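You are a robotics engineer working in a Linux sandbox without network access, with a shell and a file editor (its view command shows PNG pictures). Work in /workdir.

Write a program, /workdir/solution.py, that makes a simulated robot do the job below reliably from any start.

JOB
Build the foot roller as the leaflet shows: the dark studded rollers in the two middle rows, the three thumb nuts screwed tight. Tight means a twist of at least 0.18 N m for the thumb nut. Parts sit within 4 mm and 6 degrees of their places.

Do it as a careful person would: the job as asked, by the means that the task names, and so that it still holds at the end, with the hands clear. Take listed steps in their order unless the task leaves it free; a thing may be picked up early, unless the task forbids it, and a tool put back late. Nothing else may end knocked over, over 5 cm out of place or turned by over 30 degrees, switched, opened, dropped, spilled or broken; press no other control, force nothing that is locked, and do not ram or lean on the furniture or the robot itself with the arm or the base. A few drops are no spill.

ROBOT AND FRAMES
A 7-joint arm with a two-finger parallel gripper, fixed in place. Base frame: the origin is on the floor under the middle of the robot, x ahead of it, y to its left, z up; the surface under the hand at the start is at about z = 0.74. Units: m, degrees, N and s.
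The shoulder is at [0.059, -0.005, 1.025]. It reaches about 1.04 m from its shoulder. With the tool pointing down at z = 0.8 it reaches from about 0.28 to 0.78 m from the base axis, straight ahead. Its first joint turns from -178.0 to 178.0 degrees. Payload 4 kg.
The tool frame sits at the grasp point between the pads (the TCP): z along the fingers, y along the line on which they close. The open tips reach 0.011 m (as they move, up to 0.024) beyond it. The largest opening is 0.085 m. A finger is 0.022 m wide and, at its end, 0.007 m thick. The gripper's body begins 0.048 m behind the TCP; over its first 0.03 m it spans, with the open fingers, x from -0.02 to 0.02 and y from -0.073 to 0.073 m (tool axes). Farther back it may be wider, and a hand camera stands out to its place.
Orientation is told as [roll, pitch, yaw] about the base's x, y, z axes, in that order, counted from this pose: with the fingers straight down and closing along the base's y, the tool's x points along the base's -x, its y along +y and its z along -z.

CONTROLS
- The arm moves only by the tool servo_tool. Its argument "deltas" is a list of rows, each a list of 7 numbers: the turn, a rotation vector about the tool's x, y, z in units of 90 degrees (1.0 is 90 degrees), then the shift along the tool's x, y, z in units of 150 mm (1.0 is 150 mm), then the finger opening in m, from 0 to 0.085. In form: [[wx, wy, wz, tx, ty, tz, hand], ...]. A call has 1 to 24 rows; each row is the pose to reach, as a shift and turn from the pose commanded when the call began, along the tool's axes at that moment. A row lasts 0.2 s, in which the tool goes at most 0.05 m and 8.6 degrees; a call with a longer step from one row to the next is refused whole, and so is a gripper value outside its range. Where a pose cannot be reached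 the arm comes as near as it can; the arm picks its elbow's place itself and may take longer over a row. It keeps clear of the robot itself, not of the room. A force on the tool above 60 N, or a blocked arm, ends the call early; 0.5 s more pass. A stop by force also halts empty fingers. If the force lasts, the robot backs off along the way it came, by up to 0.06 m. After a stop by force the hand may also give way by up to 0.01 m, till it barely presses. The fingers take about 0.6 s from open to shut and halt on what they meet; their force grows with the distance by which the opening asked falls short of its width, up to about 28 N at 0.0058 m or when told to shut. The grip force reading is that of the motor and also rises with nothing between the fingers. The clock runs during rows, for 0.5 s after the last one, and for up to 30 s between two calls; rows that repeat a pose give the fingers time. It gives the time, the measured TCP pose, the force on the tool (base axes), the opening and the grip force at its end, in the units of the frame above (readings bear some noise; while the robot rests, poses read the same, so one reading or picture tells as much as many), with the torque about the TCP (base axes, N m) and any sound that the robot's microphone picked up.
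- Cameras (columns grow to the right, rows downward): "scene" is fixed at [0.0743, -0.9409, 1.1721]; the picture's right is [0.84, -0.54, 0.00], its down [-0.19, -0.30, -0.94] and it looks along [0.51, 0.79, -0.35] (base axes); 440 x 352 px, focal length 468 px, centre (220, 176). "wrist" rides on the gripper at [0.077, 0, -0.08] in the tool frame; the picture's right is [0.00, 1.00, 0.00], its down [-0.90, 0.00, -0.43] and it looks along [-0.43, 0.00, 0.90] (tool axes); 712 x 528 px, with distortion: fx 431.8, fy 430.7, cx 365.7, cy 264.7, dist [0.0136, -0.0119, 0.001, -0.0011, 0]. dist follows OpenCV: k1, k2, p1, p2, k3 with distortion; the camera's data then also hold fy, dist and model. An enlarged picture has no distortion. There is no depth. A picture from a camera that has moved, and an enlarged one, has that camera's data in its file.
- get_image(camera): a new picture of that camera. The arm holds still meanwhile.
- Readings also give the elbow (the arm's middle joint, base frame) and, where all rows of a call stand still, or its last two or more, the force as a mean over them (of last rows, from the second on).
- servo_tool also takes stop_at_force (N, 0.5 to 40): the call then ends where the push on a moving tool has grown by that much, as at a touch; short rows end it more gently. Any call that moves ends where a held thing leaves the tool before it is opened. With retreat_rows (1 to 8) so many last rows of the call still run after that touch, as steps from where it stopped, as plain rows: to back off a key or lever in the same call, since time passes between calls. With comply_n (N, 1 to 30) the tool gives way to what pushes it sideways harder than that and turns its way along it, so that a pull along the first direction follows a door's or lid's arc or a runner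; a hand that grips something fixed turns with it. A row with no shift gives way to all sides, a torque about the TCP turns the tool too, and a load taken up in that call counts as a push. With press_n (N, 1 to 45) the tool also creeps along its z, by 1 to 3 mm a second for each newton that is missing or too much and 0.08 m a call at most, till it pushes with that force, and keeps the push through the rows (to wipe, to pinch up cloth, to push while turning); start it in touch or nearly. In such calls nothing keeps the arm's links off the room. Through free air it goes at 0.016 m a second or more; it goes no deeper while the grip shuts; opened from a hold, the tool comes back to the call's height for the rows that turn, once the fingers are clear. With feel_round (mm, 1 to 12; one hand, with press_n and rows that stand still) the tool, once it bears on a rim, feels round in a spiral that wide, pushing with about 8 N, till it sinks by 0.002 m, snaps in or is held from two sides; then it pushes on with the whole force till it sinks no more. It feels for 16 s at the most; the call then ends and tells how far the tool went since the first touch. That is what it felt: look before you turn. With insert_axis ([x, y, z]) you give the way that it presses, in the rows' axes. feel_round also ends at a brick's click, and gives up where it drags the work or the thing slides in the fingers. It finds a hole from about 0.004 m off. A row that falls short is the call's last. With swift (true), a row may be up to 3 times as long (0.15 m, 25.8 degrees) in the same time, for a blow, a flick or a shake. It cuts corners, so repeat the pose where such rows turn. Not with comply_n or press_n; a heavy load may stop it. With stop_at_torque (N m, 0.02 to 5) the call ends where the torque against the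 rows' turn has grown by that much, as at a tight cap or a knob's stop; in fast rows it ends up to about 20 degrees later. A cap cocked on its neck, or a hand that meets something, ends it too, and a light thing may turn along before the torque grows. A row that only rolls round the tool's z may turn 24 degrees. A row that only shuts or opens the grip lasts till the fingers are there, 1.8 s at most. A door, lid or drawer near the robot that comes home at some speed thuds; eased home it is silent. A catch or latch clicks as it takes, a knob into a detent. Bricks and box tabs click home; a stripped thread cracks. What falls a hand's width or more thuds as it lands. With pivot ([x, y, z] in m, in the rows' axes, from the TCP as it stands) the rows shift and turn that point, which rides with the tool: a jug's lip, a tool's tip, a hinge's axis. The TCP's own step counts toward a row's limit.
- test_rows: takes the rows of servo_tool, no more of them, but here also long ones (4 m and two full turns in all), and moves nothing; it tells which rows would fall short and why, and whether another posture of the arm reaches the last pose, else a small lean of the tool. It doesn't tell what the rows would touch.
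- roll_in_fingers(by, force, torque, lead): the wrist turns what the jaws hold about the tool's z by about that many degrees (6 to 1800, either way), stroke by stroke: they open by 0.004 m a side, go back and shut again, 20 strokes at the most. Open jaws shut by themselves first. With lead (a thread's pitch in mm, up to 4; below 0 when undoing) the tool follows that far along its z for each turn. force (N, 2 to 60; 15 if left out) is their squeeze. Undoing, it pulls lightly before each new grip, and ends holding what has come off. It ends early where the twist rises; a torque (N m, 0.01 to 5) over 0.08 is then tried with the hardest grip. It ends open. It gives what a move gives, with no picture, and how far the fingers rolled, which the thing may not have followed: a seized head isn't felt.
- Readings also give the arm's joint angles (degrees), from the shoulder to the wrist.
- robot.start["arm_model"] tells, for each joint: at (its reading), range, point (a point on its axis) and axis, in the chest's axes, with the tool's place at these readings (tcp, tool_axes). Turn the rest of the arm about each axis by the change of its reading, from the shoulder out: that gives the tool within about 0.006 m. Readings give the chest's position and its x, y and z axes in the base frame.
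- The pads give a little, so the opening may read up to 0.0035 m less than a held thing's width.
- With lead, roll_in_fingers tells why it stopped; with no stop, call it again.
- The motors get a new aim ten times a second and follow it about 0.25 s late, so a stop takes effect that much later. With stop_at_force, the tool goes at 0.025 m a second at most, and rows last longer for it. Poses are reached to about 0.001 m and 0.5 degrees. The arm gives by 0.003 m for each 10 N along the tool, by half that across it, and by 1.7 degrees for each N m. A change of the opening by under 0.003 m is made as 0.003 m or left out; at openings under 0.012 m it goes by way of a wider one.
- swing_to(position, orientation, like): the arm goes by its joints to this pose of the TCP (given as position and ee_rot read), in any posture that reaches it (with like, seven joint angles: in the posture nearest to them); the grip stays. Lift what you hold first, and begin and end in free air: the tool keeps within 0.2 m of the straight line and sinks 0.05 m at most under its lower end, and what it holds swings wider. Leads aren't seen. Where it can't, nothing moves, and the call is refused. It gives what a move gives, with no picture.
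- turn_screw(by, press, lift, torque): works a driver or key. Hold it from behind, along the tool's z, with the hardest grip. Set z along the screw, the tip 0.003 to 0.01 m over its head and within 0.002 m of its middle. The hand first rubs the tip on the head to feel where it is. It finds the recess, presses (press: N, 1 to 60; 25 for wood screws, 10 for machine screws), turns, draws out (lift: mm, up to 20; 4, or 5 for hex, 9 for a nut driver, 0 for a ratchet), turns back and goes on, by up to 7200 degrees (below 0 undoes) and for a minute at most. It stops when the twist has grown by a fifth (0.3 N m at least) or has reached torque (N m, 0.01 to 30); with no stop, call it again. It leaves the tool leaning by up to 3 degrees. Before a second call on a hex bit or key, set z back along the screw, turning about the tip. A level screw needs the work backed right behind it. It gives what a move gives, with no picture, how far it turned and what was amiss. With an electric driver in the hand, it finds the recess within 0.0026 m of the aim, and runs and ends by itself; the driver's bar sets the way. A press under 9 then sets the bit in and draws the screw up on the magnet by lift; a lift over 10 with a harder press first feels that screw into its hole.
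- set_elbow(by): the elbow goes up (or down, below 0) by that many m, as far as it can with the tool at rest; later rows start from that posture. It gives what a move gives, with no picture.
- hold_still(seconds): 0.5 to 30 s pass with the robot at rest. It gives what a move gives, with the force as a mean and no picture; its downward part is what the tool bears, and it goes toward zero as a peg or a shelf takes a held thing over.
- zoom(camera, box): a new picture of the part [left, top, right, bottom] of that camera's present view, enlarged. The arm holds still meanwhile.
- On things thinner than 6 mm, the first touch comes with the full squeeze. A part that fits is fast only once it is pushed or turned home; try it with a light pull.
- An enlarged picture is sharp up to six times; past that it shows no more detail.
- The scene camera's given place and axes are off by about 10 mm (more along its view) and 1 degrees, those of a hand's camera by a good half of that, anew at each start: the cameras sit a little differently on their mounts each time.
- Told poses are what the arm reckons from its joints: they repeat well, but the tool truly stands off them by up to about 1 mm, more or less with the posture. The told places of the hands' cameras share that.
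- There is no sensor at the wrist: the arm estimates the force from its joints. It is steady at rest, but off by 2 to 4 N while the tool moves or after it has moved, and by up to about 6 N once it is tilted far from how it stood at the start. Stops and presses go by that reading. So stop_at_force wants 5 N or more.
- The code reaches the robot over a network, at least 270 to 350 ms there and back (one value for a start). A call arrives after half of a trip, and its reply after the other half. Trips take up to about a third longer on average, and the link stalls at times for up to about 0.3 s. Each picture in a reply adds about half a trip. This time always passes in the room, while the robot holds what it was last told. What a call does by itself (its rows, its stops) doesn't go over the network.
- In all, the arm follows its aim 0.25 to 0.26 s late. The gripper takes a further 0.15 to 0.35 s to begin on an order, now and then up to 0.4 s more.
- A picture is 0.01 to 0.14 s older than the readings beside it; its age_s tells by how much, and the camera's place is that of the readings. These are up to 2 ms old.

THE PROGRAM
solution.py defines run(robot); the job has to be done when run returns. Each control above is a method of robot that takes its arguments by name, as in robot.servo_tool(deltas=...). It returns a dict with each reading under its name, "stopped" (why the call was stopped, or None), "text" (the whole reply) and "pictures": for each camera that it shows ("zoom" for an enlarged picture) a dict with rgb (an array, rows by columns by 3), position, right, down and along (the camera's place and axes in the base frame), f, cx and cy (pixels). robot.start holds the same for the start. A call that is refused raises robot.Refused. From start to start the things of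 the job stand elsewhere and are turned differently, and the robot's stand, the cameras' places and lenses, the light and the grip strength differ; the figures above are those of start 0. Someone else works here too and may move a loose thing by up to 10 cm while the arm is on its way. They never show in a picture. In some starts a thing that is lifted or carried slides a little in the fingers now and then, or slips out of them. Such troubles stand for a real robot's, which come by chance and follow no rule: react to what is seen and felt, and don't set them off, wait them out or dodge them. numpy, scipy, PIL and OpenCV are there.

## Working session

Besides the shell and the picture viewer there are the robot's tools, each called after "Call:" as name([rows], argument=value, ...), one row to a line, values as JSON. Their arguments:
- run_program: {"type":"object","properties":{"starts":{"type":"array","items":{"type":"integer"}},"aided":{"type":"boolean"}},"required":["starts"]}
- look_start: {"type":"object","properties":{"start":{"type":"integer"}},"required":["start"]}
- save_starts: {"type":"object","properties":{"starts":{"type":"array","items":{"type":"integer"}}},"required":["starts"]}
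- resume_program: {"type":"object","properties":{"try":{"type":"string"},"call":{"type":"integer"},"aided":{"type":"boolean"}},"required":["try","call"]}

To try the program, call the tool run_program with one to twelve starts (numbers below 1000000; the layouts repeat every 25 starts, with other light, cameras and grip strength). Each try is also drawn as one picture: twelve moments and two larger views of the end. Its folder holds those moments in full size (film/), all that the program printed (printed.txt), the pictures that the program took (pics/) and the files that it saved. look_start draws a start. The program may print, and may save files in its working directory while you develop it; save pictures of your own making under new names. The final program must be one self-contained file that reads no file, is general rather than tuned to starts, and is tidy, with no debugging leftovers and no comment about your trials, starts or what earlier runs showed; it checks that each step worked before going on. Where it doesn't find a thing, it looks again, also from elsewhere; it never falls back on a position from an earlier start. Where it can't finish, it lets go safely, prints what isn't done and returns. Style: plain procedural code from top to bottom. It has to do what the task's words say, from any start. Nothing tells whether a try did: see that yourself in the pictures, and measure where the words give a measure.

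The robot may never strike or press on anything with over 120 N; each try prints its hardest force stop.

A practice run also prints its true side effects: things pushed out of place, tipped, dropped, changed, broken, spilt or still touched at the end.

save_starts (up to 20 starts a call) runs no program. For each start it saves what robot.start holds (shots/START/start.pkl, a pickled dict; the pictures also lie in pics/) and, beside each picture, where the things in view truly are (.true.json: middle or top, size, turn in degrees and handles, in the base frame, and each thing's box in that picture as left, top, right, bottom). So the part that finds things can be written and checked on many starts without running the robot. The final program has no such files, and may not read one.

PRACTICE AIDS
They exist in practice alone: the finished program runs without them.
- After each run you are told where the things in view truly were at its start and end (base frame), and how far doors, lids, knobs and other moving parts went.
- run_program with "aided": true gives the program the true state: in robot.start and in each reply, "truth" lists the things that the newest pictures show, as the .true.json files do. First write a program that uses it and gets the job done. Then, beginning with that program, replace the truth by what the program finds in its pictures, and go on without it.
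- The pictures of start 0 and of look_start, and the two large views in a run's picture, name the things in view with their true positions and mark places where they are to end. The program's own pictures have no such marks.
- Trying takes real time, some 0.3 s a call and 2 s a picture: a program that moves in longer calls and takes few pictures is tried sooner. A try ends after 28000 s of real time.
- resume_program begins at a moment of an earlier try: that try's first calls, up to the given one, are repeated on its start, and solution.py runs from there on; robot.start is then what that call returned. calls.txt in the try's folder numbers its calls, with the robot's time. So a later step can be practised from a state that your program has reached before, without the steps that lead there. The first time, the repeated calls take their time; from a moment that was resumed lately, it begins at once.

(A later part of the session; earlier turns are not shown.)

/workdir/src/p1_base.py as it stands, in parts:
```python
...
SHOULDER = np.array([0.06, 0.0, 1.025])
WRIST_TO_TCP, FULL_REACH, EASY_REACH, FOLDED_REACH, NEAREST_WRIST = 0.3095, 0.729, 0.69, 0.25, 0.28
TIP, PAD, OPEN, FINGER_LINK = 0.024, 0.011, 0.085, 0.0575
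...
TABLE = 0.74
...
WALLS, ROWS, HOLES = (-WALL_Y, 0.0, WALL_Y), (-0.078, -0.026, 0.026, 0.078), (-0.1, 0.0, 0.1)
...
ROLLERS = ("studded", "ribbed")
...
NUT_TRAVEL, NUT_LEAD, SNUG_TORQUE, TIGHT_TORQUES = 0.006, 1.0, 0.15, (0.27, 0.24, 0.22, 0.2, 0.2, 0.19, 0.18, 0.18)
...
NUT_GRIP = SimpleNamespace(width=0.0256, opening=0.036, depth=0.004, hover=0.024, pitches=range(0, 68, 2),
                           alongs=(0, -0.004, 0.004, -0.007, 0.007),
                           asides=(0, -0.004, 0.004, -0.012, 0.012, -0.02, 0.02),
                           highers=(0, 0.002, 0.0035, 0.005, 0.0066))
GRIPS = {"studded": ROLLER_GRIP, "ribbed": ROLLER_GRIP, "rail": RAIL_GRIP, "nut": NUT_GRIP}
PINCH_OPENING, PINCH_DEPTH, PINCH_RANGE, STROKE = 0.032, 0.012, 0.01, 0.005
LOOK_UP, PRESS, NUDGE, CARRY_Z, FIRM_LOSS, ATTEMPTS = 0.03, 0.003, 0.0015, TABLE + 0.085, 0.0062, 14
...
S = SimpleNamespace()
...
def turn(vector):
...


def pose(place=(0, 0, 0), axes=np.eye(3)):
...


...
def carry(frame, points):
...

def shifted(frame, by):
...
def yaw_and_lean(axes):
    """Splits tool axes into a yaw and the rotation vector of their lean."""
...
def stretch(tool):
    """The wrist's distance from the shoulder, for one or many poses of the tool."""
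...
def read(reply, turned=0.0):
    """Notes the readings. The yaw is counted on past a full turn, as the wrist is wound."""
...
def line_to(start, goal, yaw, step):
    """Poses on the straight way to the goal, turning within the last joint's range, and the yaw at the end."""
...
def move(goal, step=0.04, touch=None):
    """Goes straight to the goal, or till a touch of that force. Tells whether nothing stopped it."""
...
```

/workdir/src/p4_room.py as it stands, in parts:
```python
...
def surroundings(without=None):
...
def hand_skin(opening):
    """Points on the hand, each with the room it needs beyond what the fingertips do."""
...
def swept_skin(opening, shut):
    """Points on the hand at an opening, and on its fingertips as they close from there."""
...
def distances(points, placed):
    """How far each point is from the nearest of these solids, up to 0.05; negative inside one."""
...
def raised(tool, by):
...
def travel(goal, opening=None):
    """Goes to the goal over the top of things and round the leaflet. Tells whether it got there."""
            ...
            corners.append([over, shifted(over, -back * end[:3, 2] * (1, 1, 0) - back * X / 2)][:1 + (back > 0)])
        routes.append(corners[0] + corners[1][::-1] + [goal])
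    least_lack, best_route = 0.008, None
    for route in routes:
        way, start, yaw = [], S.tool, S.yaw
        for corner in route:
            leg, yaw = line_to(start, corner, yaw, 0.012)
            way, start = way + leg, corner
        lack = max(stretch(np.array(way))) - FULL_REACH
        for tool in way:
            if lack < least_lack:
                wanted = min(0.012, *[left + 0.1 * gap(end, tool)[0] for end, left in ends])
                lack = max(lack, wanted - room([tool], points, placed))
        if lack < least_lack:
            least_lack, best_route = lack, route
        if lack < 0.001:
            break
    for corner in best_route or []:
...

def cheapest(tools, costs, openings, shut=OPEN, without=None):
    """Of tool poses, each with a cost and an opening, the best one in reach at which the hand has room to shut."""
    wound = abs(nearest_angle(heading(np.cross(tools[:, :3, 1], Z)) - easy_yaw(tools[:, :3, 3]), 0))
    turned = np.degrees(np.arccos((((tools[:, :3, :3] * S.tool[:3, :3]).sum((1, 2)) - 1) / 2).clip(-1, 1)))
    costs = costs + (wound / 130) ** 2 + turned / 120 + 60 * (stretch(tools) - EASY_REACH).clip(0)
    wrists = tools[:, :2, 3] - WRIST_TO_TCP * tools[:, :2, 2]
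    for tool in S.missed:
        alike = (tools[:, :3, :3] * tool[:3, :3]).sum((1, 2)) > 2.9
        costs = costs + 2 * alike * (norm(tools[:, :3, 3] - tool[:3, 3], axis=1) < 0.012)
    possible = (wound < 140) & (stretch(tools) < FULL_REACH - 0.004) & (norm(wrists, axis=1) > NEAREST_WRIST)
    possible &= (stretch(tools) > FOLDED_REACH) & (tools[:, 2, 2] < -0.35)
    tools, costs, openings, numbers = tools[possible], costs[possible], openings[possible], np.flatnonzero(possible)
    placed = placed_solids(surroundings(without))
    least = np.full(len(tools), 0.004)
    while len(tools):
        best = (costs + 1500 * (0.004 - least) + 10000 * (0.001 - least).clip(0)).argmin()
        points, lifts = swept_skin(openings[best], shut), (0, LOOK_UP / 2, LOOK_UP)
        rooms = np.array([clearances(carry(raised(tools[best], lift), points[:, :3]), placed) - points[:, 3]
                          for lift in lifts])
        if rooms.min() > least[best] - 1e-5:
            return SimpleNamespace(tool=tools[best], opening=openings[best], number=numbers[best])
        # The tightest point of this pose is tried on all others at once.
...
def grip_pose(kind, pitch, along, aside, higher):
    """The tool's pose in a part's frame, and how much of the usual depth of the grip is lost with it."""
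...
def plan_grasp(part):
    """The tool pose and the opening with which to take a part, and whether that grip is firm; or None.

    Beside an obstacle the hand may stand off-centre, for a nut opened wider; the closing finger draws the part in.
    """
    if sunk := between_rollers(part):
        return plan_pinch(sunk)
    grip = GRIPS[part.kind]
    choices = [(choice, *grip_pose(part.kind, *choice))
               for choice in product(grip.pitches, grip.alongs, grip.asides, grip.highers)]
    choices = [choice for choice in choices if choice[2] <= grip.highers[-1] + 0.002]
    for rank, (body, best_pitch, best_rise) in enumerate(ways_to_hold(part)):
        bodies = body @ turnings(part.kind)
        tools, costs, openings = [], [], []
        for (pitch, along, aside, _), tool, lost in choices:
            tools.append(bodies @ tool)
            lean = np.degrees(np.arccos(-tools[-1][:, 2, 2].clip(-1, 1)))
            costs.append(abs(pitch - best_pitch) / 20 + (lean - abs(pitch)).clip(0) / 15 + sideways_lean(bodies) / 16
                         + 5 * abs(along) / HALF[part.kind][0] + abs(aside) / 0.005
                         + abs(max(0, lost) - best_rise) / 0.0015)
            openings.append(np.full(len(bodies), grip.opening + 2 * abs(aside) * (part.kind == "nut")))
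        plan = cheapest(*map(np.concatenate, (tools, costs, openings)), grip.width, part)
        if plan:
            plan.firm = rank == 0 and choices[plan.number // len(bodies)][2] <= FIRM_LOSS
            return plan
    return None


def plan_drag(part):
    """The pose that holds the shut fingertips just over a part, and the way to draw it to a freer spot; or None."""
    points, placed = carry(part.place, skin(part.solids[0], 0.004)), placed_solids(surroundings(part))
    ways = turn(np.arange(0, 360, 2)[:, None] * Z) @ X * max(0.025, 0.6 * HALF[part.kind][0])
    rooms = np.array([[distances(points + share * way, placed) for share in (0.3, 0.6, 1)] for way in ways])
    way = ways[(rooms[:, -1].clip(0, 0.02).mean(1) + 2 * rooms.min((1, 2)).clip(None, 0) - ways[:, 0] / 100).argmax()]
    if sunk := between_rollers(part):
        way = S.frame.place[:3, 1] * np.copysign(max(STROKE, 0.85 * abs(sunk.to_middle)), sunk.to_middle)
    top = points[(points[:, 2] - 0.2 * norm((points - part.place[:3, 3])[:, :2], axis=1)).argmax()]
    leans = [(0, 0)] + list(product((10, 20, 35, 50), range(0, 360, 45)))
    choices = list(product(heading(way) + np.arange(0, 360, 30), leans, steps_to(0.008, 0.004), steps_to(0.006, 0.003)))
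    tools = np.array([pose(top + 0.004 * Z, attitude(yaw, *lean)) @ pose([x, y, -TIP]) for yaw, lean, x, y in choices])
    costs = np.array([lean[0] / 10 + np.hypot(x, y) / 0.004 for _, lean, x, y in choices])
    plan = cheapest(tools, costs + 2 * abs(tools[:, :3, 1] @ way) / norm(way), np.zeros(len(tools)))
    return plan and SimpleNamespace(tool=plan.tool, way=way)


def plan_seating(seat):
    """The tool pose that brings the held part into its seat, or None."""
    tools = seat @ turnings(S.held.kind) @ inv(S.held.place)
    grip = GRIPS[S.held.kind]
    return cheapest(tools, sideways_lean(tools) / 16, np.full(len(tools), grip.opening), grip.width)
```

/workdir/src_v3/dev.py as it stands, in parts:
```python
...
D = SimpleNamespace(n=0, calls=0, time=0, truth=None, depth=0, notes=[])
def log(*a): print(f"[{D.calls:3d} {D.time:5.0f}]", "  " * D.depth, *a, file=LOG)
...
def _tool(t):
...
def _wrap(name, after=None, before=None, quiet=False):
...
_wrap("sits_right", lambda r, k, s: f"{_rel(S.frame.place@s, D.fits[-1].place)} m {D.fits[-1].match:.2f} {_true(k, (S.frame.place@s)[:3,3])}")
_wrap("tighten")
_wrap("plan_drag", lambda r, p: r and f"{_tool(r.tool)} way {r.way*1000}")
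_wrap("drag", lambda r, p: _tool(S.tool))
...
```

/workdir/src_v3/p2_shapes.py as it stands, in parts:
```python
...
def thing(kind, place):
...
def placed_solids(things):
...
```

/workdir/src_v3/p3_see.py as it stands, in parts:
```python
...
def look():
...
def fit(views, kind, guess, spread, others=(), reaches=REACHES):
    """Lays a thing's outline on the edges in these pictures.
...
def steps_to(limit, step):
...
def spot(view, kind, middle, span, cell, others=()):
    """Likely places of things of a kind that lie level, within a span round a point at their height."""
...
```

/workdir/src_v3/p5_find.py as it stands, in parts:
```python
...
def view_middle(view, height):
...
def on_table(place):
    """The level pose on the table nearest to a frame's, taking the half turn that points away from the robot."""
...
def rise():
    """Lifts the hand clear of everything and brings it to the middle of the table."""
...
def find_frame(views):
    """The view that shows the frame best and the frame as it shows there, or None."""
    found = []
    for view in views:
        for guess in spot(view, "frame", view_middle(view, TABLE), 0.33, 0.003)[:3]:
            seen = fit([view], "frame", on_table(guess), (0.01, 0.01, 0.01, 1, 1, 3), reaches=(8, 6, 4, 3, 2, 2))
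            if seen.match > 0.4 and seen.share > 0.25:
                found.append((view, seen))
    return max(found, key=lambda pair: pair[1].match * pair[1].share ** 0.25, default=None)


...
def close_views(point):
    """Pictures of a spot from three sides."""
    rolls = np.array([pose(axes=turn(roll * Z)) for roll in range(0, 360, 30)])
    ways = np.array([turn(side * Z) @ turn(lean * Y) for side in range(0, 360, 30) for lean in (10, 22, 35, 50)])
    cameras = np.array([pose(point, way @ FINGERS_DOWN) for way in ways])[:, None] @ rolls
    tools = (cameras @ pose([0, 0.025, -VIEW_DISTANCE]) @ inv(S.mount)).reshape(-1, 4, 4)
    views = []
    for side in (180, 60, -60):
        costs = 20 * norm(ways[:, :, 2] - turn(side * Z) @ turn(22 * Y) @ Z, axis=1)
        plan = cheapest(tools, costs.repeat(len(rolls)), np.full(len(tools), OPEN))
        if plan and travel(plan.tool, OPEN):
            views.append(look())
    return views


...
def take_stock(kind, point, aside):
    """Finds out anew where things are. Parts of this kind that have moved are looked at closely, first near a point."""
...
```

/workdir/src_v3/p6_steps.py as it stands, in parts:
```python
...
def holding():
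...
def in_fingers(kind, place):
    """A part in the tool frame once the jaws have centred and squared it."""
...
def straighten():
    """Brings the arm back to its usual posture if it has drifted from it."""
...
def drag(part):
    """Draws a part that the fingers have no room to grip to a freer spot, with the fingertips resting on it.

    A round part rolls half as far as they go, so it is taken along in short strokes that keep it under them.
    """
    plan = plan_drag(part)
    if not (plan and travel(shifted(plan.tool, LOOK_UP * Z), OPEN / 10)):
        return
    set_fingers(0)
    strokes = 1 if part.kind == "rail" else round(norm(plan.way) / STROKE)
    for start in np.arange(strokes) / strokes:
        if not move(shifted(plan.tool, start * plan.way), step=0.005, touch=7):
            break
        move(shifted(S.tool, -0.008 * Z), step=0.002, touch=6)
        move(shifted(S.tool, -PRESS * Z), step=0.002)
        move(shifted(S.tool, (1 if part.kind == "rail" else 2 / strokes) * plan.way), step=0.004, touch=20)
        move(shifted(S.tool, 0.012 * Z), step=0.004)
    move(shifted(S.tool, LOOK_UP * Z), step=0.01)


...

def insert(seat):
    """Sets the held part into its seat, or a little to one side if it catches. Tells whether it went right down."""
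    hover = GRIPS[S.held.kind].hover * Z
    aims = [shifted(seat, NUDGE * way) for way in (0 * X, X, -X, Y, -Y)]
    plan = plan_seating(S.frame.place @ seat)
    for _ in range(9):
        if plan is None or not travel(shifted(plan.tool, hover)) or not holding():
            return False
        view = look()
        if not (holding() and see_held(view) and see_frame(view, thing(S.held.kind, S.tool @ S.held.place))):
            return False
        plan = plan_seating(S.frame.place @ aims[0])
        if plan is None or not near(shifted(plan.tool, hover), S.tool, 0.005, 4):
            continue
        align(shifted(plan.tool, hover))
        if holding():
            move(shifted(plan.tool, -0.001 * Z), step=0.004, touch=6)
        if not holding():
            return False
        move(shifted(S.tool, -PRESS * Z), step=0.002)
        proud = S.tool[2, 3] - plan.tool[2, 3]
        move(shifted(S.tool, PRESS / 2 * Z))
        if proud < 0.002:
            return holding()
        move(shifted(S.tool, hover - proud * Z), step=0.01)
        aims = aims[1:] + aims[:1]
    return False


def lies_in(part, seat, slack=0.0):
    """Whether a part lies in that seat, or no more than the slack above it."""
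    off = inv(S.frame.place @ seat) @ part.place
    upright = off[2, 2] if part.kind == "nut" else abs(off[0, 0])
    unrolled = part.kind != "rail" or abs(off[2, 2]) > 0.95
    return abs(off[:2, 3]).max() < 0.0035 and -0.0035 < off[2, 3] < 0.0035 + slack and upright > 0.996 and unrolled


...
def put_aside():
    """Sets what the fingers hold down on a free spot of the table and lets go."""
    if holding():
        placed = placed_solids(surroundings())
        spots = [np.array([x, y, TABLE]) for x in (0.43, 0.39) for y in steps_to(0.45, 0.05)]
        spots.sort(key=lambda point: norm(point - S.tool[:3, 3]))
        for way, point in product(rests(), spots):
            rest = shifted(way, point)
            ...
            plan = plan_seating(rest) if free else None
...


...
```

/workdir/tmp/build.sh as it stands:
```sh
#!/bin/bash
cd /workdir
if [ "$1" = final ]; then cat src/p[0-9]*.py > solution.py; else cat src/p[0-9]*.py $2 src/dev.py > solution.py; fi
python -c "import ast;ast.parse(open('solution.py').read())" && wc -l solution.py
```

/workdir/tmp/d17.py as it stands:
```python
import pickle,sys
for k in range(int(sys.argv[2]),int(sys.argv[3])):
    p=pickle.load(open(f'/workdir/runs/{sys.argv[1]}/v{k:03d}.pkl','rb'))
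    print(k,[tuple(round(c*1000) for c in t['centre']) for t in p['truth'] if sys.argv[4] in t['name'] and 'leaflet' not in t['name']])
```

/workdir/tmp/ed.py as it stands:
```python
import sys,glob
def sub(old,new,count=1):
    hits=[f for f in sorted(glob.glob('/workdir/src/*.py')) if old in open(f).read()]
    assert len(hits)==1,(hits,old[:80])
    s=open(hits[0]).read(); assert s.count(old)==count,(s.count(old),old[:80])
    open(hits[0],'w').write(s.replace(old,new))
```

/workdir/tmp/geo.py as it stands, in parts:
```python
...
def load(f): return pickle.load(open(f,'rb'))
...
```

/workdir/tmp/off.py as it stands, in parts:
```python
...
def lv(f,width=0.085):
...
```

```bash
cd /workdir && cat > tmp/d31.py <<'E'
exec(open('/workdir/tmp/off.py').read())
v=lv('/workdir/runs/040_start63/v108.pkl')
p=S.loose[0]; print(p.place[:3,3])
placed=placed_solids(surroundings(p))
body=pose(p.place[:3,3])
for aside in (0,0.012,0.02,0.0245):
  best=[]
  for pitch in range(40,72,3):
    for yaw in range(-30,30,3):
        for along,higher in ((0,0),(0.004,0),(-0.004,0),(-0.007,0)):
            t,lost=grip_pose('nut',pitch,along,-aside,higher)
            T=body@pose(axes=turn(yaw*Z))@t
            if stretch(T)>0.725: continue
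            pts=swept_skin(0.036+2*aside,0.0256)
            rs=np.array([distances(carry(raised(T,l),pts[:,:3]),placed)-pts[:,3] for l in (0,.015,.03)])
            i=np.unravel_index(rs.argmin(),rs.shape)
            best.append((round(float(rs.min())*1000,1),pitch,yaw,along,round(float(lost)*1000,1),round(float(stretch(T)),3),int(i[0]),(pts[i[1]]*1000).round().tolist(), round(float((carry(T,pts[:,:3])[:,2]-pts[:,3]).min()-TABLE)*1000,1)))
  best.sort(reverse=True)
  print(aside)
  for b in best[:4]: print('  ',b)
import json
for i in range(25):
    T=json.load(open(f'shots/{i}/pics/000_scene.true.json'))['things']
    L=[t for t in T if 'leaflet' in t['name']]; F=[t for t in T if 'frame' in t['name']][0]
    ly=L[0]['centre'][1] if L else F['centre'][1]
    s=[(t['centre'][0],round(t['centre'][1]-ly+0.21,3),t['centre'][1]) for t in T if 'nut' in t['name'] and t['centre'][0]>0.78]
    if s: print(i,s,end='; ')
E
python tmp/d31.py
```

```text
[ 0.87 -0.46  0.75]
0
   (-2.8, 67, 6, -0.007, 4.0, 0.722, 0, [9.0, -56.0, -43.0, 1.0], 3.4)
   (-3.0, 64, 6, -0.007, 5.0, 0.723, 0, [9.0, -56.0, -43.0, 1.0], 4.7)
   (-3.9, 70, 6, -0.007, 2.5, 0.721, 0, [-49.0, -18.0, -77.0, 1.0], -2.4)
   (-4.0, 70, 6, -0.004, 0.9, 0.723, 0, [3.0, -58.0, -48.0, 1.0], -2.4)
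0.012
   (-2.0, 64, 3, -0.007, 11.6, 0.721, 0, [3.0, -65.0, -49.0, 1.0], 4.7)
   (-2.0, 61, 3, -0.007, 11.8, 0.723, 0, [3.0, -65.0, -49.0, 1.0], 4.7)
   (-2.3, 64, 3, -0.004, 5.4, 0.723, 0, [9.0, -65.0, -49.0, 1.0], 4.7)
   (-2.6, 67, 3, -0.004, 4.2, 0.721, 0, [-54.0, -18.0, -77.0, 1.0], 3.4)
0.02
   (-2.6, 67, 3, -0.007, 20.4, 0.724, 0, [-54.0, -18.0, -77.0, 1.0], 3.4)
   (-2.8, 67, 0, 0.004, 4.2, 0.721, 2, [-9.0, -70.0, -44.0, 1.0], 3.4)
   (-2.8, 64, 0, 0.004, 4.4, 0.723, 2, [-9.0, -70.0, -44.0, 1.0], 4.7)
   (-3.0, 67, 0, 0, 3.9, 0.718, 2, [-9.0, -70.0, -38.0, 1.0], 3.4)
0.0245
   (-2.8, 67, 0, 0.004, 4.2, 0.723, 2, [-9.0, -75.0, -42.0, 1.0], 3.4)
   (-2.8, 61, 0, -0.007, 24.7, 0.721, 1, [-9.0, -75.0, -42.0, 1.0], 4.7)
   (-3.4, 64, 0, -0.007, 25.9, 0.718, 2, [-14.0, -75.0, -36.0, 1.0], 4.7)
   (-3.6, 67, 0, 0, 10.8, 0.721, 2, [9.0, -75.0, -36.0, 1.0], 3.4)
2 [(0.837, -0.153, -0.412)]; 3 [(0.844, -0.055, -0.365), (0.9, -0.128, -0.438)]; 4 [(0.858, -0.089, -0.438)]; 5 [(0.831, -0.148, -0.456)]; 6 [(0.823, -0.049, -0.408)]; 9 [(0.852, -0.052, -0.36), (0.898, -0.109, -0.417)]; 10 [(0.872, -0.132, -0.44)]; 11 [(0.902, -0.047, -0.362)]; 13 [(0.872, -0.05, -0.46)]; 14 [(0.841, -0.112, -0.52)]; 15 [(0.833, -0.177, -0.537), (0.832, -0.03, -0.39)]; 17 [(0.835, -0.075, -0.335)]; 19 [(0.854, -0.241, -0.557), (0.842, -0.049, -0.365)]; 21 [(0.864, -0.16, -0.569)]; 22 [(0.845, -0.069, -0.382), (0.931, -0.059, -0.372)]; 23 [(0.881, -0.054, -0.364)]; 24 [(0.886, -0.061, -0.373)]; 
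```

```bash
cd /workdir && cat > tmp/e.py <<'E'
exec(open('/workdir/tmp/ed.py').read())
sub('''alongs=(0, -0.004, 0.004, -0.007, 0.007),
                           asides=(0, -0.004, 0.004, -0.012, 0.012, -0.02, 0.02),
                           highers=''','''alongs=(0, -0.004, 0.004, -0.007, 0.007), asides=(0, -0.003, 0.003, -0.013, 0.013),
                           highers=''')
sub('''            openings.append(np.full(len(bodies), grip.opening + 2 * abs(aside) * (part.kind == "nut")))
''','''            openings.append(np.full(len(bodies), grip.opening + 2 * max(0, abs(aside) - grip.asides[2])))
''')
sub('''    Beside an obstacle the hand may stand off-centre, for a nut opened wider; the closing finger draws the part in.''',
'''    Beside an obstacle the hand may stand off-centre, opened wider if need be; the closing finger draws the part in.''')
sub('''    top = points[(points[:, 2] - 0.2 * norm((points - part.place[:3, 3])[:, :2], axis=1)).argmax()]
    leans = [(0, 0)] + list(product((10, 20, 35, 50), range(0, 360, 45)))
''','''    rolls = part.kind in ROLLERS or part.kind == "nut" and (bool(sunk) or abs(part.place[2, 2]) < 0.95)
    aim = part.place[:3, 3] - (0 if rolls else 0.005) * way / norm(way)
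    top = points[(points[:, 2] - 0.2 * norm((points - aim)[:, :2], axis=1)).argmax()]
    leans = [(0, 0)] + list(product((10, 20, 35, 50, 60), range(0, 360, 30)))
''')
sub('''    return plan and SimpleNamespace(tool=plan.tool, way=way)''','''    return plan and SimpleNamespace(tool=plan.tool, way=way, rolls=rolls)''')
sub('''    """The pose that holds the shut fingertips just over a part, and the way to draw it to a freer spot; or None."""
''','''    """The pose that holds the shut fingertips just over a part, and the way to draw it to a freer spot; or None.

    A part that slides is touched behind its middle, so that it does not tip.
    """
''')
sub('''    strokes = 1 if part.kind == "rail" else round(norm(plan.way) / STROKE)
''','''    strokes = round(norm(plan.way) / STROKE) if plan.rolls else 1
''')
sub('''(1 if part.kind == "rail" else 2 / strokes) * plan.way)''','''(2 / strokes if plan.rolls else 1) * plan.way)''')
E
python tmp/e.py; python tmp/d32.py
cat > src/e6.py <<'E'

# ---- dev only: drag the far nut, then take it
def work_through(steps):
    for n in range(3):
        part = max([p for p in S.loose if p.kind == "nut"], key=lambda p: p.place[0, 3])
        log("nut", part.place[:3, 3] * 1000, "grasp", bool(plan_grasp(part)))
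        straighten(); drag(part); rise(); look()
        log("true", [(t["centre"], t["tilt"]) for t in D.truth if "nut" in t["name"]])
        take_stock("nut", part.place[:3, 3], 0)
    return []
E
tmp/build.sh dev src/e6.py
```

```text
         0.79    0.81    0.83    0.85    0.87    0.89    0.91    0.93 
 -0.43  n56/13     --      --      --      --      --      --      --   
 -0.44  n46/ 0  F48/ 3  F62/ 3     --      --      --      --      --   
 -0.45  F32/ 0  F46/ 0  F60/ 0  n66/ 0     --      --      --      --   
 -0.46  n46/ 0  F46/ 0  F60/ 0  F56/ 3  F64/13     --      --      --   
 -0.47  n46/ 0  F46/ 0  F46/ 0  F50/ 0  F62/ 0  n64/13     --      --   
 -0.48  n46/ 0  F46/ 0  F46/ 0  F48/ 0  F54/ 0  F58/13  F62/13     --   
 -0.50  n46/ 0  F46/ 0  F46/ 0  F46/ 0  F62/ 0  F56/ 0  F62/ 0  F66/13  
 -0.53  n56/13  F46/ 0  F50/ 0  F54/ 0  F58/ 0  F62/ 0  F62/ 0     --   
33.39212918281555 2
1684 solution.py
```

Call:
run_program(starts=[13,22], aided=true)

```text
start 13: the program ran to its end; ended at 516 s after 204 calls; force stops 0; side effects: none; picture: runs/042_start13/film.png
truly, at the start (base frame, m): foot roller frame middle [0.64, -0.2, 0.774], turned -90.0 degrees; ribbed roller middle [0.552, 0.154, 0.762], turned -90.0 degrees; ribbed roller middle [0.614, 0.026, 0.762], turned -90.0 degrees; studded roller middle [0.552, 0.026, 0.762], turned -90.0 degrees; studded roller middle [0.676, 0.154, 0.762], turned -90.0 degrees; studded roller middle [0.676, 0.026, 0.762], turned -90.0 degrees; studded roller middle [0.738, 0.026, 0.762], turned -90.0 degrees; ribbed roller middle [0.614, 0.154, 0.762], turned -90.0 degrees; ribbed roller middle [0.738, 0.154, 0.762], turned -90.0 degrees; cover rail middle [0.645, -0.4,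 0.762], turned -90.0 degrees; cover rail middle [0.645, -0.452, 0.762], turned -90.0 degrees; cover rail middle [0.645, -0.504, 0.762], turned -90.0 degrees; thumb nut middle [0.438, -0.481, 0.748], turned 141.0 degrees; thumb nut middle [0.398, -0.239, 0.748], turned 57.0 degrees; thumb nut middle [0.872, -0.46, 0.748], turned -154.0 degrees
truly, at the end (base frame, m): foot roller frame middle [0.64, -0.2, 0.774], turned -90.0 degrees; ribbed roller middle [0.552, 0.154, 0.762], turned -90.0 degrees; ribbed roller middle [0.614, 0.026, 0.762], turned -90.0 degrees; studded roller middle [0.552, 0.026, 0.762], turned -90.0 degrees; studded roller middle [0.676, 0.154, 0.762], turned -90.0 degrees; studded roller middle [0.676, 0.026, 0.762], turned -90.0 degrees; studded roller middle [0.738, 0.026, 0.762], turned -90.0 degrees; ribbed roller middle [0.614, 0.154, 0.762], turned -90.0 degrees; ribbed roller middle [0.738, 0.154, 0.762], turned -90.0 degrees; cover rail middle [0.632, -0.399, 0.762], turned -89.0 degrees; cover rail middle [0.645, -0.452, 0.762], turned -90.0 degrees; cover rail middle [0.645, -0.504, 0.762], turned -90.0 degrees; thumb nut middle [0.438, -0.481, 0.748], turned 141.0 degrees; thumb nut middle [0.398, -0.239, 0.748], turned 57.0 degrees; thumb nut middle [0.813, -0.482, 0.748], turned -154.0 degrees; roller tray middle [0.645, 0.09, 0.748], turned -90.0 degrees
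The foot roller is built.
notes: plan_grasp@38 | pics 44 calls 204 cpu 116

start 22: the program ran to its end; ended at 504 s after 210 calls; force stops 0; side effects: none; picture: runs/042_start22/film.png
truly, at the start (base frame, m): foot roller frame middle [0.625, -0.103, 0.774], turned -94.0 degrees; ribbed roller middle [0.552, 0.254, 0.762], turned -90.0 degrees; ribbed roller middle [0.614, 0.126, 0.762], turned -90.0 degrees; studded roller middle [0.552, 0.126, 0.762], turned -90.0 degrees; studded roller middle [0.676, 0.254, 0.762], turned -90.0 degrees; studded roller middle [0.676, 0.126, 0.762], turned -90.0 degrees; studded roller middle [0.738, 0.126, 0.762], turned -90.0 degrees; ribbed roller middle [0.614, 0.254, 0.762], turned -90.0 degrees; ribbed roller middle [0.738, 0.254, 0.762], turned -90.0 degrees; cover rail middle [0.645, -0.3, 0.762], turned -90.0 degrees; cover rail middle [0.645, -0.352, 0.762], turned -90.0 degrees; cover rail middle [0.645, -0.404, 0.762], turned -90.0 degrees; thumb nut middle [0.471, -0.313, 0.748], turned -103.0 degrees; thumb nut middle [0.845, -0.382, 0.748], turned 131.0 degrees; thumb nut middle [0.931, -0.372, 0.748], turned -48.0 degrees; cover rail tray middle [0.645, -0.39, 0.748], turned -90.0 degrees
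truly, at the end (base frame, m): foot roller frame middle [0.625, -0.103, 0.774], turned -94.0 degrees; ribbed roller middle [0.552, 0.254, 0.762], turned -90.0 degrees; ribbed roller middle [0.614, 0.126, 0.762], turned -90.0 degrees; studded roller middle [0.552, 0.126, 0.762], turned -90.0 degrees; studded roller middle [0.676, 0.254, 0.762], turned -90.0 degrees; studded roller middle [0.676, 0.126, 0.762], turned -90.0 degrees; studded roller middle [0.738, 0.126, 0.762], turned -90.0 degrees; ribbed roller middle [0.614, 0.254, 0.762], turned -90.0 degrees; ribbed roller middle [0.738, 0.254, 0.762], turned -90.0 degrees; cover rail middle [0.645, -0.3, 0.762], turned -90.0 degrees; cover rail middle [0.645, -0.352, 0.762], turned -90.0 degrees; cover rail middle [0.645, -0.404, 0.762], turned -90.0 degrees; thumb nut middle [0.471, -0.313, 0.748], turned -103.0 degrees; thumb nut middle [0.845, -0.382, 0.748], turned 131.0 degrees; thumb nut middle [0.872, -0.346, 0.748], turned -46.0 degrees; foot roller leaflet middle [0.877, -0.1, 0.873], turned -90.0 degrees
The foot roller is built.
notes:  | pics 44 calls 210 cpu 112
```

```bash
cd /workdir && for r in $(ls -d runs/042_*); do echo $r; grep -v "survey\|take_stock\|calibrate" $r/log.txt | sed 's/  */ /g' | cut -c1-170 | head -30; done
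```

```text
runs/042_start13
[ 38 80] plan_grasp None None 
[ 38 80] nut [ 873.5 -459.6 748.4] grasp False
[ 38 80] plan_drag [ 862. -467.4 779.9] y180 l60 way [-25. 0. 0.] 
[ 47 123] STOP servo_tool in row 8: the force on the tool ch [0.8627, -0.468, 0.7783] [0.1, -1.0, 1.1] 0.0
[ 48 124] press [0.3, -1.2, 3.1] [0.8633, -0.4687, 0.778]
[ 51 131] drag None [ 837.5 -468.8 818.4] y-180 l60 
[ 57 144] true [([0.438, -0.481, 0.748], 0), ([0.398, -0.239, 0.748], 0), ([0.849, -0.46, 0.748], 0)]
[ 94 226] examine None v22 at [ 850. -457.] -> nut[ 849.9 -460.8 748.5] ax[ -0. 3. 100.] zz1.00 m0.69/0.69 err [ 0.9 -0.8 0.5] (tilt 0 yaw -154.0) cpu9
[ 94 226] nut [ 849.9 -460.8 748.5] grasp True
[ 94 226] plan_drag [ 842.5 -455.2 781.1] y60 l50 way [-25. 0. 0.] 
[101 255] press [-1.1, -1.7, 6.3] [0.8439, -0.4553, 0.7761]
[104 262] drag None [ 818.5 -455.2 812.6] y60 l50 
[110 277] true [([0.438, -0.481, 0.748], 0), ([0.398, -0.239, 0.748], 0), ([0.826, -0.461, 0.748], 0)]
[147 361] examine None v33 at [ 822. -464.] -> nut[ 826.8 -461.5 748.3] ax[ 1. 2. 100.] zz1.00 m0.69/0.69 err [ 0.8 -0.5 0.3] (tilt 0 yaw -154.0) cpu9
[147 361] nut [ 826.8 -461.5 748.3] grasp True
[147 361] plan_drag [ 820.9 -451.7 783.8] y60 l35 way [-12.5 -21.7 0. ] 
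[154 389] press [-2.9, -0.2, 6.9] [0.8209, -0.4517, 0.7786]
[157 396] drag None [ 809.2 -473.6 814.9] y60 l35 
[164 414] true [([0.438, -0.481, 0.748], 0), ([0.398, -0.239, 0.748], 0), ([0.813, -0.482, 0.748], 0)]
[201 497] examine None v44 at [ 815. -485.] -> nut[ 814.8 -482.3 748.2] ax[ -0. 2. 100.] zz1.00 m0.70/0.70 err [ 1.8 -0.3 0.2] (tilt 0 yaw -154.0) cpu9
runs/042_start22
[ 38 79] nut [ 932.8 -372.2 748.4] grasp True
[ 38 79] plan_drag [ 921.3 -374. 779.8] y180 l60 way [-25. 0. 0.] 
[ 48 122] STOP servo_tool in row 8: the force on the tool ch [0.922, -0.3741, 0.7778] [1.8, 0.3, 0.0] 0.0
[ 49 124] press [1.6, 0.9, 1.3] [0.9227, -0.3743, 0.7777]
[ 52 131] drag None [ 897.7 -374.8 818.4] y180 l60 
[ 59 145] true [([0.471, -0.313, 0.748], 0), ([0.845, -0.382, 0.748], 0), ([0.907, -0.372, 0.748], 0)]
[ 95 223] examine None v22 at [ 899. -373.] -> nut[ 907.6 -372.3 748. ] ax[ -1. 3. 100.] zz1.00 m0.69/0.68 err [ 0.6 -0.3 -0. ] (tilt 0 yaw -48.0) cpu9
[ 95 223] nut [ 907.6 -372.3 748. ] grasp True
[ 95 223] plan_drag [ 898.3 -373.4 780.6] y94 l50 way [-22.5 11. 0. ] 
[101 249] STOP servo_tool in row 7: the force on the tool ch [0.8986, -0.3727, 0.7765] [1.8, 0.3, 1.7] 0.0
[102 251] press [2.3, 2.2, 2.9] [0.8989, -0.3728, 0.7764]
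[105 258] drag None [ 876. -362. 816.9] y94 l50 
[112 272] true [([0.471, -0.313, 0.748], 0), ([0.845, -0.382, 0.748], 0), ([0.89, -0.364, 0.748], 0)]
[151 353] examine None v33 at [ 892. -359.] -> nut[ 889.9 -363.8 747.6] ax[ -1. 3. 100.] zz1.00 m0.71/0.57 err [-0.1 0.2 -0.4] (tilt 0 yaw -46.0) cpu7
[151 353] nut [ 889.9 -363.8 747.6] grasp True
[154 372] plan_drag [ 880.4 -373.8 781.6] y104 l50 way [-17.4 18. 0. ] 
[161 390] press [0.7, 3.1, 7.0] [0.881, -0.3738, 0.7773]
[164 398] drag None [ 863. -355.7 813.6] y104 l50 
[171 411] true [([0.471, -0.313, 0.748], 0), ([0.845, -0.382, 0.748], 0), ([0.872, -0.346, 0.748], 0)]
[207 490] examine None v44 at [ 871. -345.] -> nut[ 872.4 -345.8 748.9] ax[ -2. 4. 100.] zz1.00 m0.67/0.55 err [0.4 0.2 0.9] (tilt 0 yaw -46.0) cpu7
```

```bash
cd /workdir && python tmp/d17.py 042_start13 1 44 rail | uniq -f1 | cut -c1-150 | head -12; grep -c . runs/042_start13/calls.txt
```

```text
1 [(645, -400, 762), (645, -452, 762), (645, -504, 762)]
2 [(645, -400, 762), (645, -452, 762), (645, -504, 762), (645, -490, 748)]
4 [(645, -400, 762), (645, -452, 762), (645, -504, 762)]
7 [(645, -400, 762), (645, -452, 762), (645, -504, 762), (645, -490, 748)]
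8 [(645, -400, 762), (645, -452, 762), (645, -504, 762)]
14 [(645, -400, 762), (645, -452, 762), (645, -504, 762), (645, -490, 748)]
16 [(645, -400, 762), (645, -452, 762), (645, -504, 762)]
19 [(645, -400, 762), (645, -452, 762), (645, -504, 762), (645, -490, 748)]
23 [(632, -399, 762), (645, -452, 762), (645, -504, 762)]
25 [(632, -399, 762), (645, -452, 762), (645, -504, 762), (645, -490, 748)]
27 [(632, -399, 762), (645, -452, 762), (645, -504, 762)]
30 [(632, -399, 762), (645, -452, 762), (645, -504, 762), (645, -490, 748)]
204
```

```bash
cd /workdir && cat > tmp/d33.py <<'E'
exec(open('/workdir/tmp/off.py').read())
v=lv('/workdir/runs/042_start13/v023.pkl'); L=S.loose
v=lv('/workdir/runs/042_start13/v022.pkl'); S.loose=L
part=max([p for p in S.loose if p.kind=='nut'],key=lambda p:p.place[0,3])
pl=plan_drag(part); print(pl.tool[:3,3],yaw_and_lean(pl.tool[:3,:3]))
rails=[p for p in S.loose if p.kind=='rail']; print([r.place[:3,3] for r in rails])
pts=hand_skin(0.0)
for s in (0,0.5,1):
    T=shifted(pl.tool,s*pl.way-0.006*Z); d=distances(carry(T,pts[:,:3]),placed_solids(rails)); print(s,d.min()*1000,pts[d.argmin()]*1000)
E
python tmp/d33.py; grep -ho "see_again True.*" runs/036*/log.txt | wc -l; python - <<'E'
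import glob,pickle,numpy as np
# sizes of the moves by the other person: a loose part on its tray place that changes between views while not handled
for r in sorted(glob.glob('/workdir/runs/036_*')):
    fs=sorted(glob.glob(r+'/v*.pkl'))[:14]; prev=None
    for f in fs:
        T={i:(t['name'],np.array(t['centre'])) for i,t in enumerate(pickle.load(open(f,'rb'))['truth'])}
        if prev is None: prev=[]; 
        for n,c in T.values():
            same=[np.linalg.norm(c-q) for m,q in prev if m==n]
            if f>r+'/v008' and same and min(same)>0.003 and c[2]<0.766: print(r[-7:],f[-8:],n,c,round(min(same),3))
            prev.append((n,c))
E
```

```text
[ 0.84 -0.46  0.78] (np.float64(60.00000000000001), array([-25. , -43.3,   0. ]))
[array([ 0.65, -0.45,  0.76]), array([ 0.65, -0.4 ,  0.76]), array([ 0.65, -0.5 ,  0.76])]
0 6.4353169538493855 [  2.86  58.   -73.4    1.  ]
0.5 -1.145774460534989 [ -3.    63.51 -63.43   1.  ]
1 -5.391205984345134 [ -9.    63.51 -63.43   1.  ]
185
```

```bash
cd /workdir && cat > tmp/e.py <<'E'
exec(open('/workdir/tmp/ed.py').read())
# drag: room along the stroke
sub('''def cheapest(tools, costs, openings, shut=OPEN, without=None):
    """Of tool poses, each with a cost and an opening, the best one in reach at which the hand has room to shut."""
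''','''def cheapest(tools, costs, openings, things, shut=OPEN):
    """Of tool poses, each with a cost and an opening, the best one in reach at which the hand has room to shut."""
''')
sub('''    placed = placed_solids(surroundings(without))
    least =''','''    placed = placed_solids(things)
    least =''')
sub('''(tools, costs, openings)), grip.width, part)''','''(tools, costs, openings)), surroundings(part), grip.width)''')
sub('''    plan = cheapest(tools, costs + 2 * abs(tools[:, :3, 1] @ way) / norm(way), np.zeros(len(tools)))
    return plan and SimpleNamespace(tool=plan.tool, way=way, rolls=rolls)
''','''    costs += 2 * abs(tools[:, :3, 1] @ way) / norm(way)
    met = [SimpleNamespace(place=shifted(one.place, -way), solids=one.solids) for one in surroundings(part)]
    for things in (surroundings() + met, surroundings()):
        if plan := cheapest(tools, costs, np.zeros(len(tools)), things):
            return SimpleNamespace(tool=plan.tool, way=way, rolls=rolls)
    return None
''')
sub('''np.full(len(tools), grip.opening), grip.width)''','''np.full(len(tools), grip.opening), surroundings(), grip.width)''')
sub('''np.full(len(tools), OPEN))''','''np.full(len(tools), OPEN), surroundings())''')
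sub('''grip.opening + 2 * max(0, abs(aside) - grip.asides[2])''','''grip.opening + 2 * max(0, abs(aside) - LEEWAY)''')
sub('''PINCH_OPENING, PINCH_DEPTH, PINCH_RANGE, STROKE = 0.032, 0.012, 0.01, 0.005''',
    '''LEEWAY, PINCH_OPENING, PINCH_DEPTH, PINCH_RANGE, STROKE = 0.003, 0.032, 0.012, 0.01, 0.005''')
# frame: the known place is always among the guesses
sub('''        for guess in spot(view, "frame", view_middle(view, TABLE), 0.33, 0.003)[:3]:
''','''        known = [S.frame.place] if S.frame else []
        for guess in known + spot(view, "frame", view_middle(view, TABLE), 0.33, 0.003)[:3]:
''')
# travel: not through the folded arm
sub('''        lack = max(stretch(np.array(way))) - FULL_REACH
''','''        lack = max(max(stretch(np.array(way))) - FULL_REACH, FULL_FOLD - min(stretch(np.array(way))))
''')
sub('''WRIST_TO_TCP, FULL_REACH, EASY_REACH, FOLDED_REACH, NEAREST_WRIST = 0.3095, 0.729, 0.69, 0.25, 0.28''',
    '''WRIST_TO_TCP, FULL_REACH, EASY_REACH, FULL_FOLD, EASY_FOLD, NEAREST_WRIST = 0.3095, 0.729, 0.69, 0.24, 0.25, 0.28''')
sub('''(stretch(tools) > FOLDED_REACH)''','''(stretch(tools) > EASY_FOLD)''')
# put aside only in front of the frame and trays
sub('''for x in (0.43, 0.39) for y in steps_to(0.45, 0.05)]''','''for x in (0.43, 0.39) for y in S.frame.place[1, 3] + steps_to(0.3, 0.05)]''')
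# insert
sub('''def insert(seat):
''','''def lower(tool):
    """Lowers the held part toward that pose of the tool till it bears. Gives how far above the pose that is."""
    if holding():
        move(shifted(tool, -0.001 * Z), step=0.004, touch=6)
    if not holding():
        return np.inf
    move(shifted(S.tool, -PRESS * Z), step=0.002)
    proud = S.tool[2, 3] - tool[2, 3]
    move(shifted(S.tool, PRESS / 2 * Z))
    return proud


def feel_nut(seated):
    """How much lower than it looks the held nut hangs, felt on the rail beside the stud that it is meant for."""
    beside = shifted(seated, S.frame.place[:3, :3] @ (-HOLES[2] / 2, 0, -NUT_TRAVEL))
    if not travel(shifted(beside, LOOK_UP * Z)):
        return 0.0
    hang = lower(beside)
    move(shifted(S.tool, LOOK_UP * Z), step=0.01)
    return hang if abs(hang) < NUT_TRAVEL else 0.0


def insert(seat):
''')
sub('''    plan = plan_seating(S.frame.place @ seat)
    for _ in range(9):''','''    plan, hang = plan_seating(S.frame.place @ seat), 0.0
    for _ in range(9):''')
sub('''        if holding():
            move(shifted(plan.tool, -0.001 * Z), step=0.004, touch=6)
        if not holding():
            return False
        move(shifted(S.tool, -PRESS * Z), step=0.002)
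        proud = S.tool[2, 3] - plan.tool[2, 3]
        move(shifted(S.tool, PRESS / 2 * Z))
        if proud < 0.002:
            return holding()
        move(shifted(S.tool, hover - proud * Z), step=0.01)
        aims =''','''        if lower(plan.tool) < hang + 0.002 or not holding():
            return holding()
        if S.held.kind != "nut":
            move(shifted(plan.tool, hover), step=0.01)
        elif move(shifted(plan.tool, hover), step=0.005, touch=8):
            hang = feel_nut(plan.tool)
        else:
            # A nut that holds on to its stud has caught the thread.
            return lower(plan.tool) < NUT_TRAVEL and holding()
        aims =''')
sub('''    upright = off[2, 2] if part.kind == "nut" else abs(off[0, 0])
    unrolled = part.kind != "rail" or abs(off[2, 2]) > 0.95
    return abs(off[:2, 3]).max() < 0.0035 and -0.0035 < off[2, 3] < 0.0035 + slack and upright > 0.996 and unrolled
''','''    straight = off[2, 2] > 0.95 if part.kind == "nut" else abs(off[0, 0]) > 0.996
    unrolled = part.kind != "rail" or abs(off[2, 2]) > 0.95
    return abs(off[:2, 3]).max() < 0.0035 and -0.0035 < off[2, 3] < 0.0035 + slack and straight and unrolled
''')
E
python tmp/e.py; awk 'length>120 {print FILENAME": "$0}' src/p*.py
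cat > tmp/d34.py <<'E'
exec(open('/workdir/tmp/off.py').read())
V=[lv(f'/workdir/runs/040_start64/v{n}.pkl') for n in range(120,127)]
print('known',S.frame.place[:3,3])
for v in V:
    for g in [S.frame.place]+spot(v,'frame',view_middle(v,TABLE),0.33,0.003)[:3]:
        s=fit([v],'frame',on_table(g),(0.01,0.01,0.01,1,1,3),reaches=(8,6,4,3,2,2))
        if s.match>0.3: print(s.place[:3,3]*1000,round(s.match,2),round(s.share,2),end=' | ')
    print()
r=find_frame(V); print(r[1].place[:3,3],r[1].match,r[1].share)
E
python tmp/d34.py
```

```text
known [ 0.65 -0.2   0.74]
[ 646.54 -199.52  739.45] 0.54 0.59 | [ 650.23 -317.28  740.6 ] 0.46 0.33 | 
[ 646.2  -198.07  740.6 ] 0.52 0.62 | 
[ 647.28 -197.18  739.05] 0.56 0.19 | 


[ 647.08 -199.98  738.14] 0.52 0.14 | 
[ 644.28 -199.93  741.89] 0.55 0.14 | 
[ 0.65 -0.2   0.74] 0.5397896956650683 0.5948136142625607
```

```bash
cd /workdir && cat > tmp/d35.py <<'E'
exec(open('/workdir/tmp/off.py').read())
def move(goal,step=0.04,touch=None):
    S.yaw=line_to(S.tool,goal,S.yaw,0.04)[1]; S.tool=goal; print('  move',goal[:3,3]*1000,round(S.yaw),yaw_and_lean(goal[:3,:3])[1],round(stretch(goal),3)); return True
def set_fingers(o): S.opening=o
def release(): print('release at',(S.tool@S.held.place)[:3,3]*1000); S.held=None
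for dy in (0,0.1,0.15):
  for extra in ([],[(0.43,-0.45),(0.4,-0.3)]):
    v=lv('/workdir/runs/040_start64/v119.pkl')
    part=[p for p in S.loose if p.kind=='rail'][0]
    S.loose+= [thing('nut',pose([x,y,0.749])) for x,y in extra]
    for o in S.loose+S.fixtures+[S.frame]: o.place=shifted(o.place,dy*Y)
    g=plan_grasp(part); S.loose=[p for p in S.loose if p is not part]
    S.tool=g.tool; S.width=0.02; S.opening=0; S.held=in_fingers('rail',inv(S.tool)@part.place); S.tool=shifted(S.tool,0.04*Z)
    t=time.time(); print(dy,extra); put_aside(); print(round(time.time()-t,1))
E
python tmp/d35.py
```

```text
0 []
  move [ 485.96 -340.75  862.34] 178 [-0.46 -0.72  0.  ] 0.56
  move [ 309.76 -445.38  853.54] 225 [-40.31 -40.31   0.  ] 0.27
  move [ 309.76 -445.38  787.75] 225 [-40.31 -40.31   0.  ] 0.279
  move [ 309.76 -445.38  760.75] 225 [-40.31 -40.31   0.  ] 0.287
release at [ 390.   -398.34  745.5 ]
0.5
0 [(0.43, -0.45), (0.4, -0.3)]
  move [ 485.96 -340.75  862.34] 178 [-0.46 -0.72  0.  ] 0.56
  move [ 309.76 -445.38  853.54] 225 [-40.31 -40.31   0.  ] 0.27
  move [ 309.76 -445.38  787.75] 225 [-40.31 -40.31   0.  ] 0.279
  move [ 309.76 -445.38  760.75] 225 [-40.31 -40.31   0.  ] 0.287
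release at [ 390.   -398.34  745.5 ]
0.5
0.1 []
  move [ 485.96 -240.75  862.34] 178 [-0.46 -0.72  0.  ] 0.506
  move [ 406.52 -388.34  853.54] 270 [ -0. -57.   0.] 0.398
  move [ 406.52 -388.34  787.75] 270 [ -0. -57.   0.] 0.404
  move [ 406.52 -388.34  760.75] 270 [ -0. -57.   0.] 0.409
release at [ 430.   -298.34  745.5 ]
0.2
0.1 [(0.43, -0.45), (0.4, -0.3)]
  move [ 485.96 -240.75  912.34] 178 [-0.46 -0.72  0.  ] 0.523
  move [309.76 104.62 903.54] 225 [-40.31 -40.31   0.  ] 0.299
  move [309.76 104.62 787.75] 225 [-40.31 -40.31   0.  ] 0.304
  move [309.76 104.62 760.75] 225 [-40.31 -40.31   0.  ] 0.311
release at [390.   151.66 745.5 ]
0.9
0.15 []
  move [ 485.96 -190.75  862.34] 178 [-0.46 -0.72  0.  ] 0.485
  move [ 406.52 -338.34  853.54] 270 [ -0. -57.   0.] 0.349
  move [ 406.52 -338.34  787.75] 270 [ -0. -57.   0.] 0.356
  move [ 406.52 -338.34  760.75] 270 [ -0. -57.   0.] 0.362
release at [ 430.   -248.34  745.5 ]
0.3
0.15 [(0.43, -0.45), (0.4, -0.3)]
  move [ 485.96 -190.75  882.34] 178 [-0.46 -0.72  0.  ] 0.491
  move [309.76 104.62 873.54] 225 [-40.31 -40.31   0.  ] 0.296
  move [309.76 104.62 787.75] 225 [-40.31 -40.31   0.  ] 0.304
  move [309.76 104.62 760.75] 225 [-40.31 -40.31   0.  ] 0.311
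release at [390.   151.66 745.5 ]
0.8
```

```bash
cd /workdir && cat > src/stress4.py <<'E'

# ---- dev only: misjudges the held nut, to practise the insertion's fallback
_see_held = see_held
BIAS = SimpleNamespace(held=None, n=0, looks=0, last=np.zeros(3))
def see_held(view):
    B = BIAS
    if S.held.kind != "nut": return _see_held(view)
    if B.held is not S.held: B.held, B.n, B.looks, B.last = S.held, B.n + 1, 0, np.zeros(3)
    S.held.place = shifted(S.held.place, -B.last)
    ok = _see_held(view)
    B.looks += 1
    mode = (B.n + int(S.mount[0, 3] * 1e5)) % 3
    world = 0.0035 * Z * (mode != 1) + 0.003 * X * (mode != 0) * (B.looks <= 2)
    B.last = view.tool[:3, :3].T @ world
    S.held.place = shifted(S.held.place, B.last)
    log("BIAS", world * 1000)
    return ok
E
cat > tmp/e.py <<'E'
s=open('/workdir/src/dev.py').read()
s=s.replace('_wrap("tighten")','_wrap("tighten")\n_wrap("feel_nut", lambda r, t: f"hang {r*1000:.1f} {_tool(S.tool)}")')
open('/workdir/src/dev.py','w').write(s)
E
python tmp/e.py; tmp/build.sh dev src/stress4.py
```

```text
1718 solution.py
```

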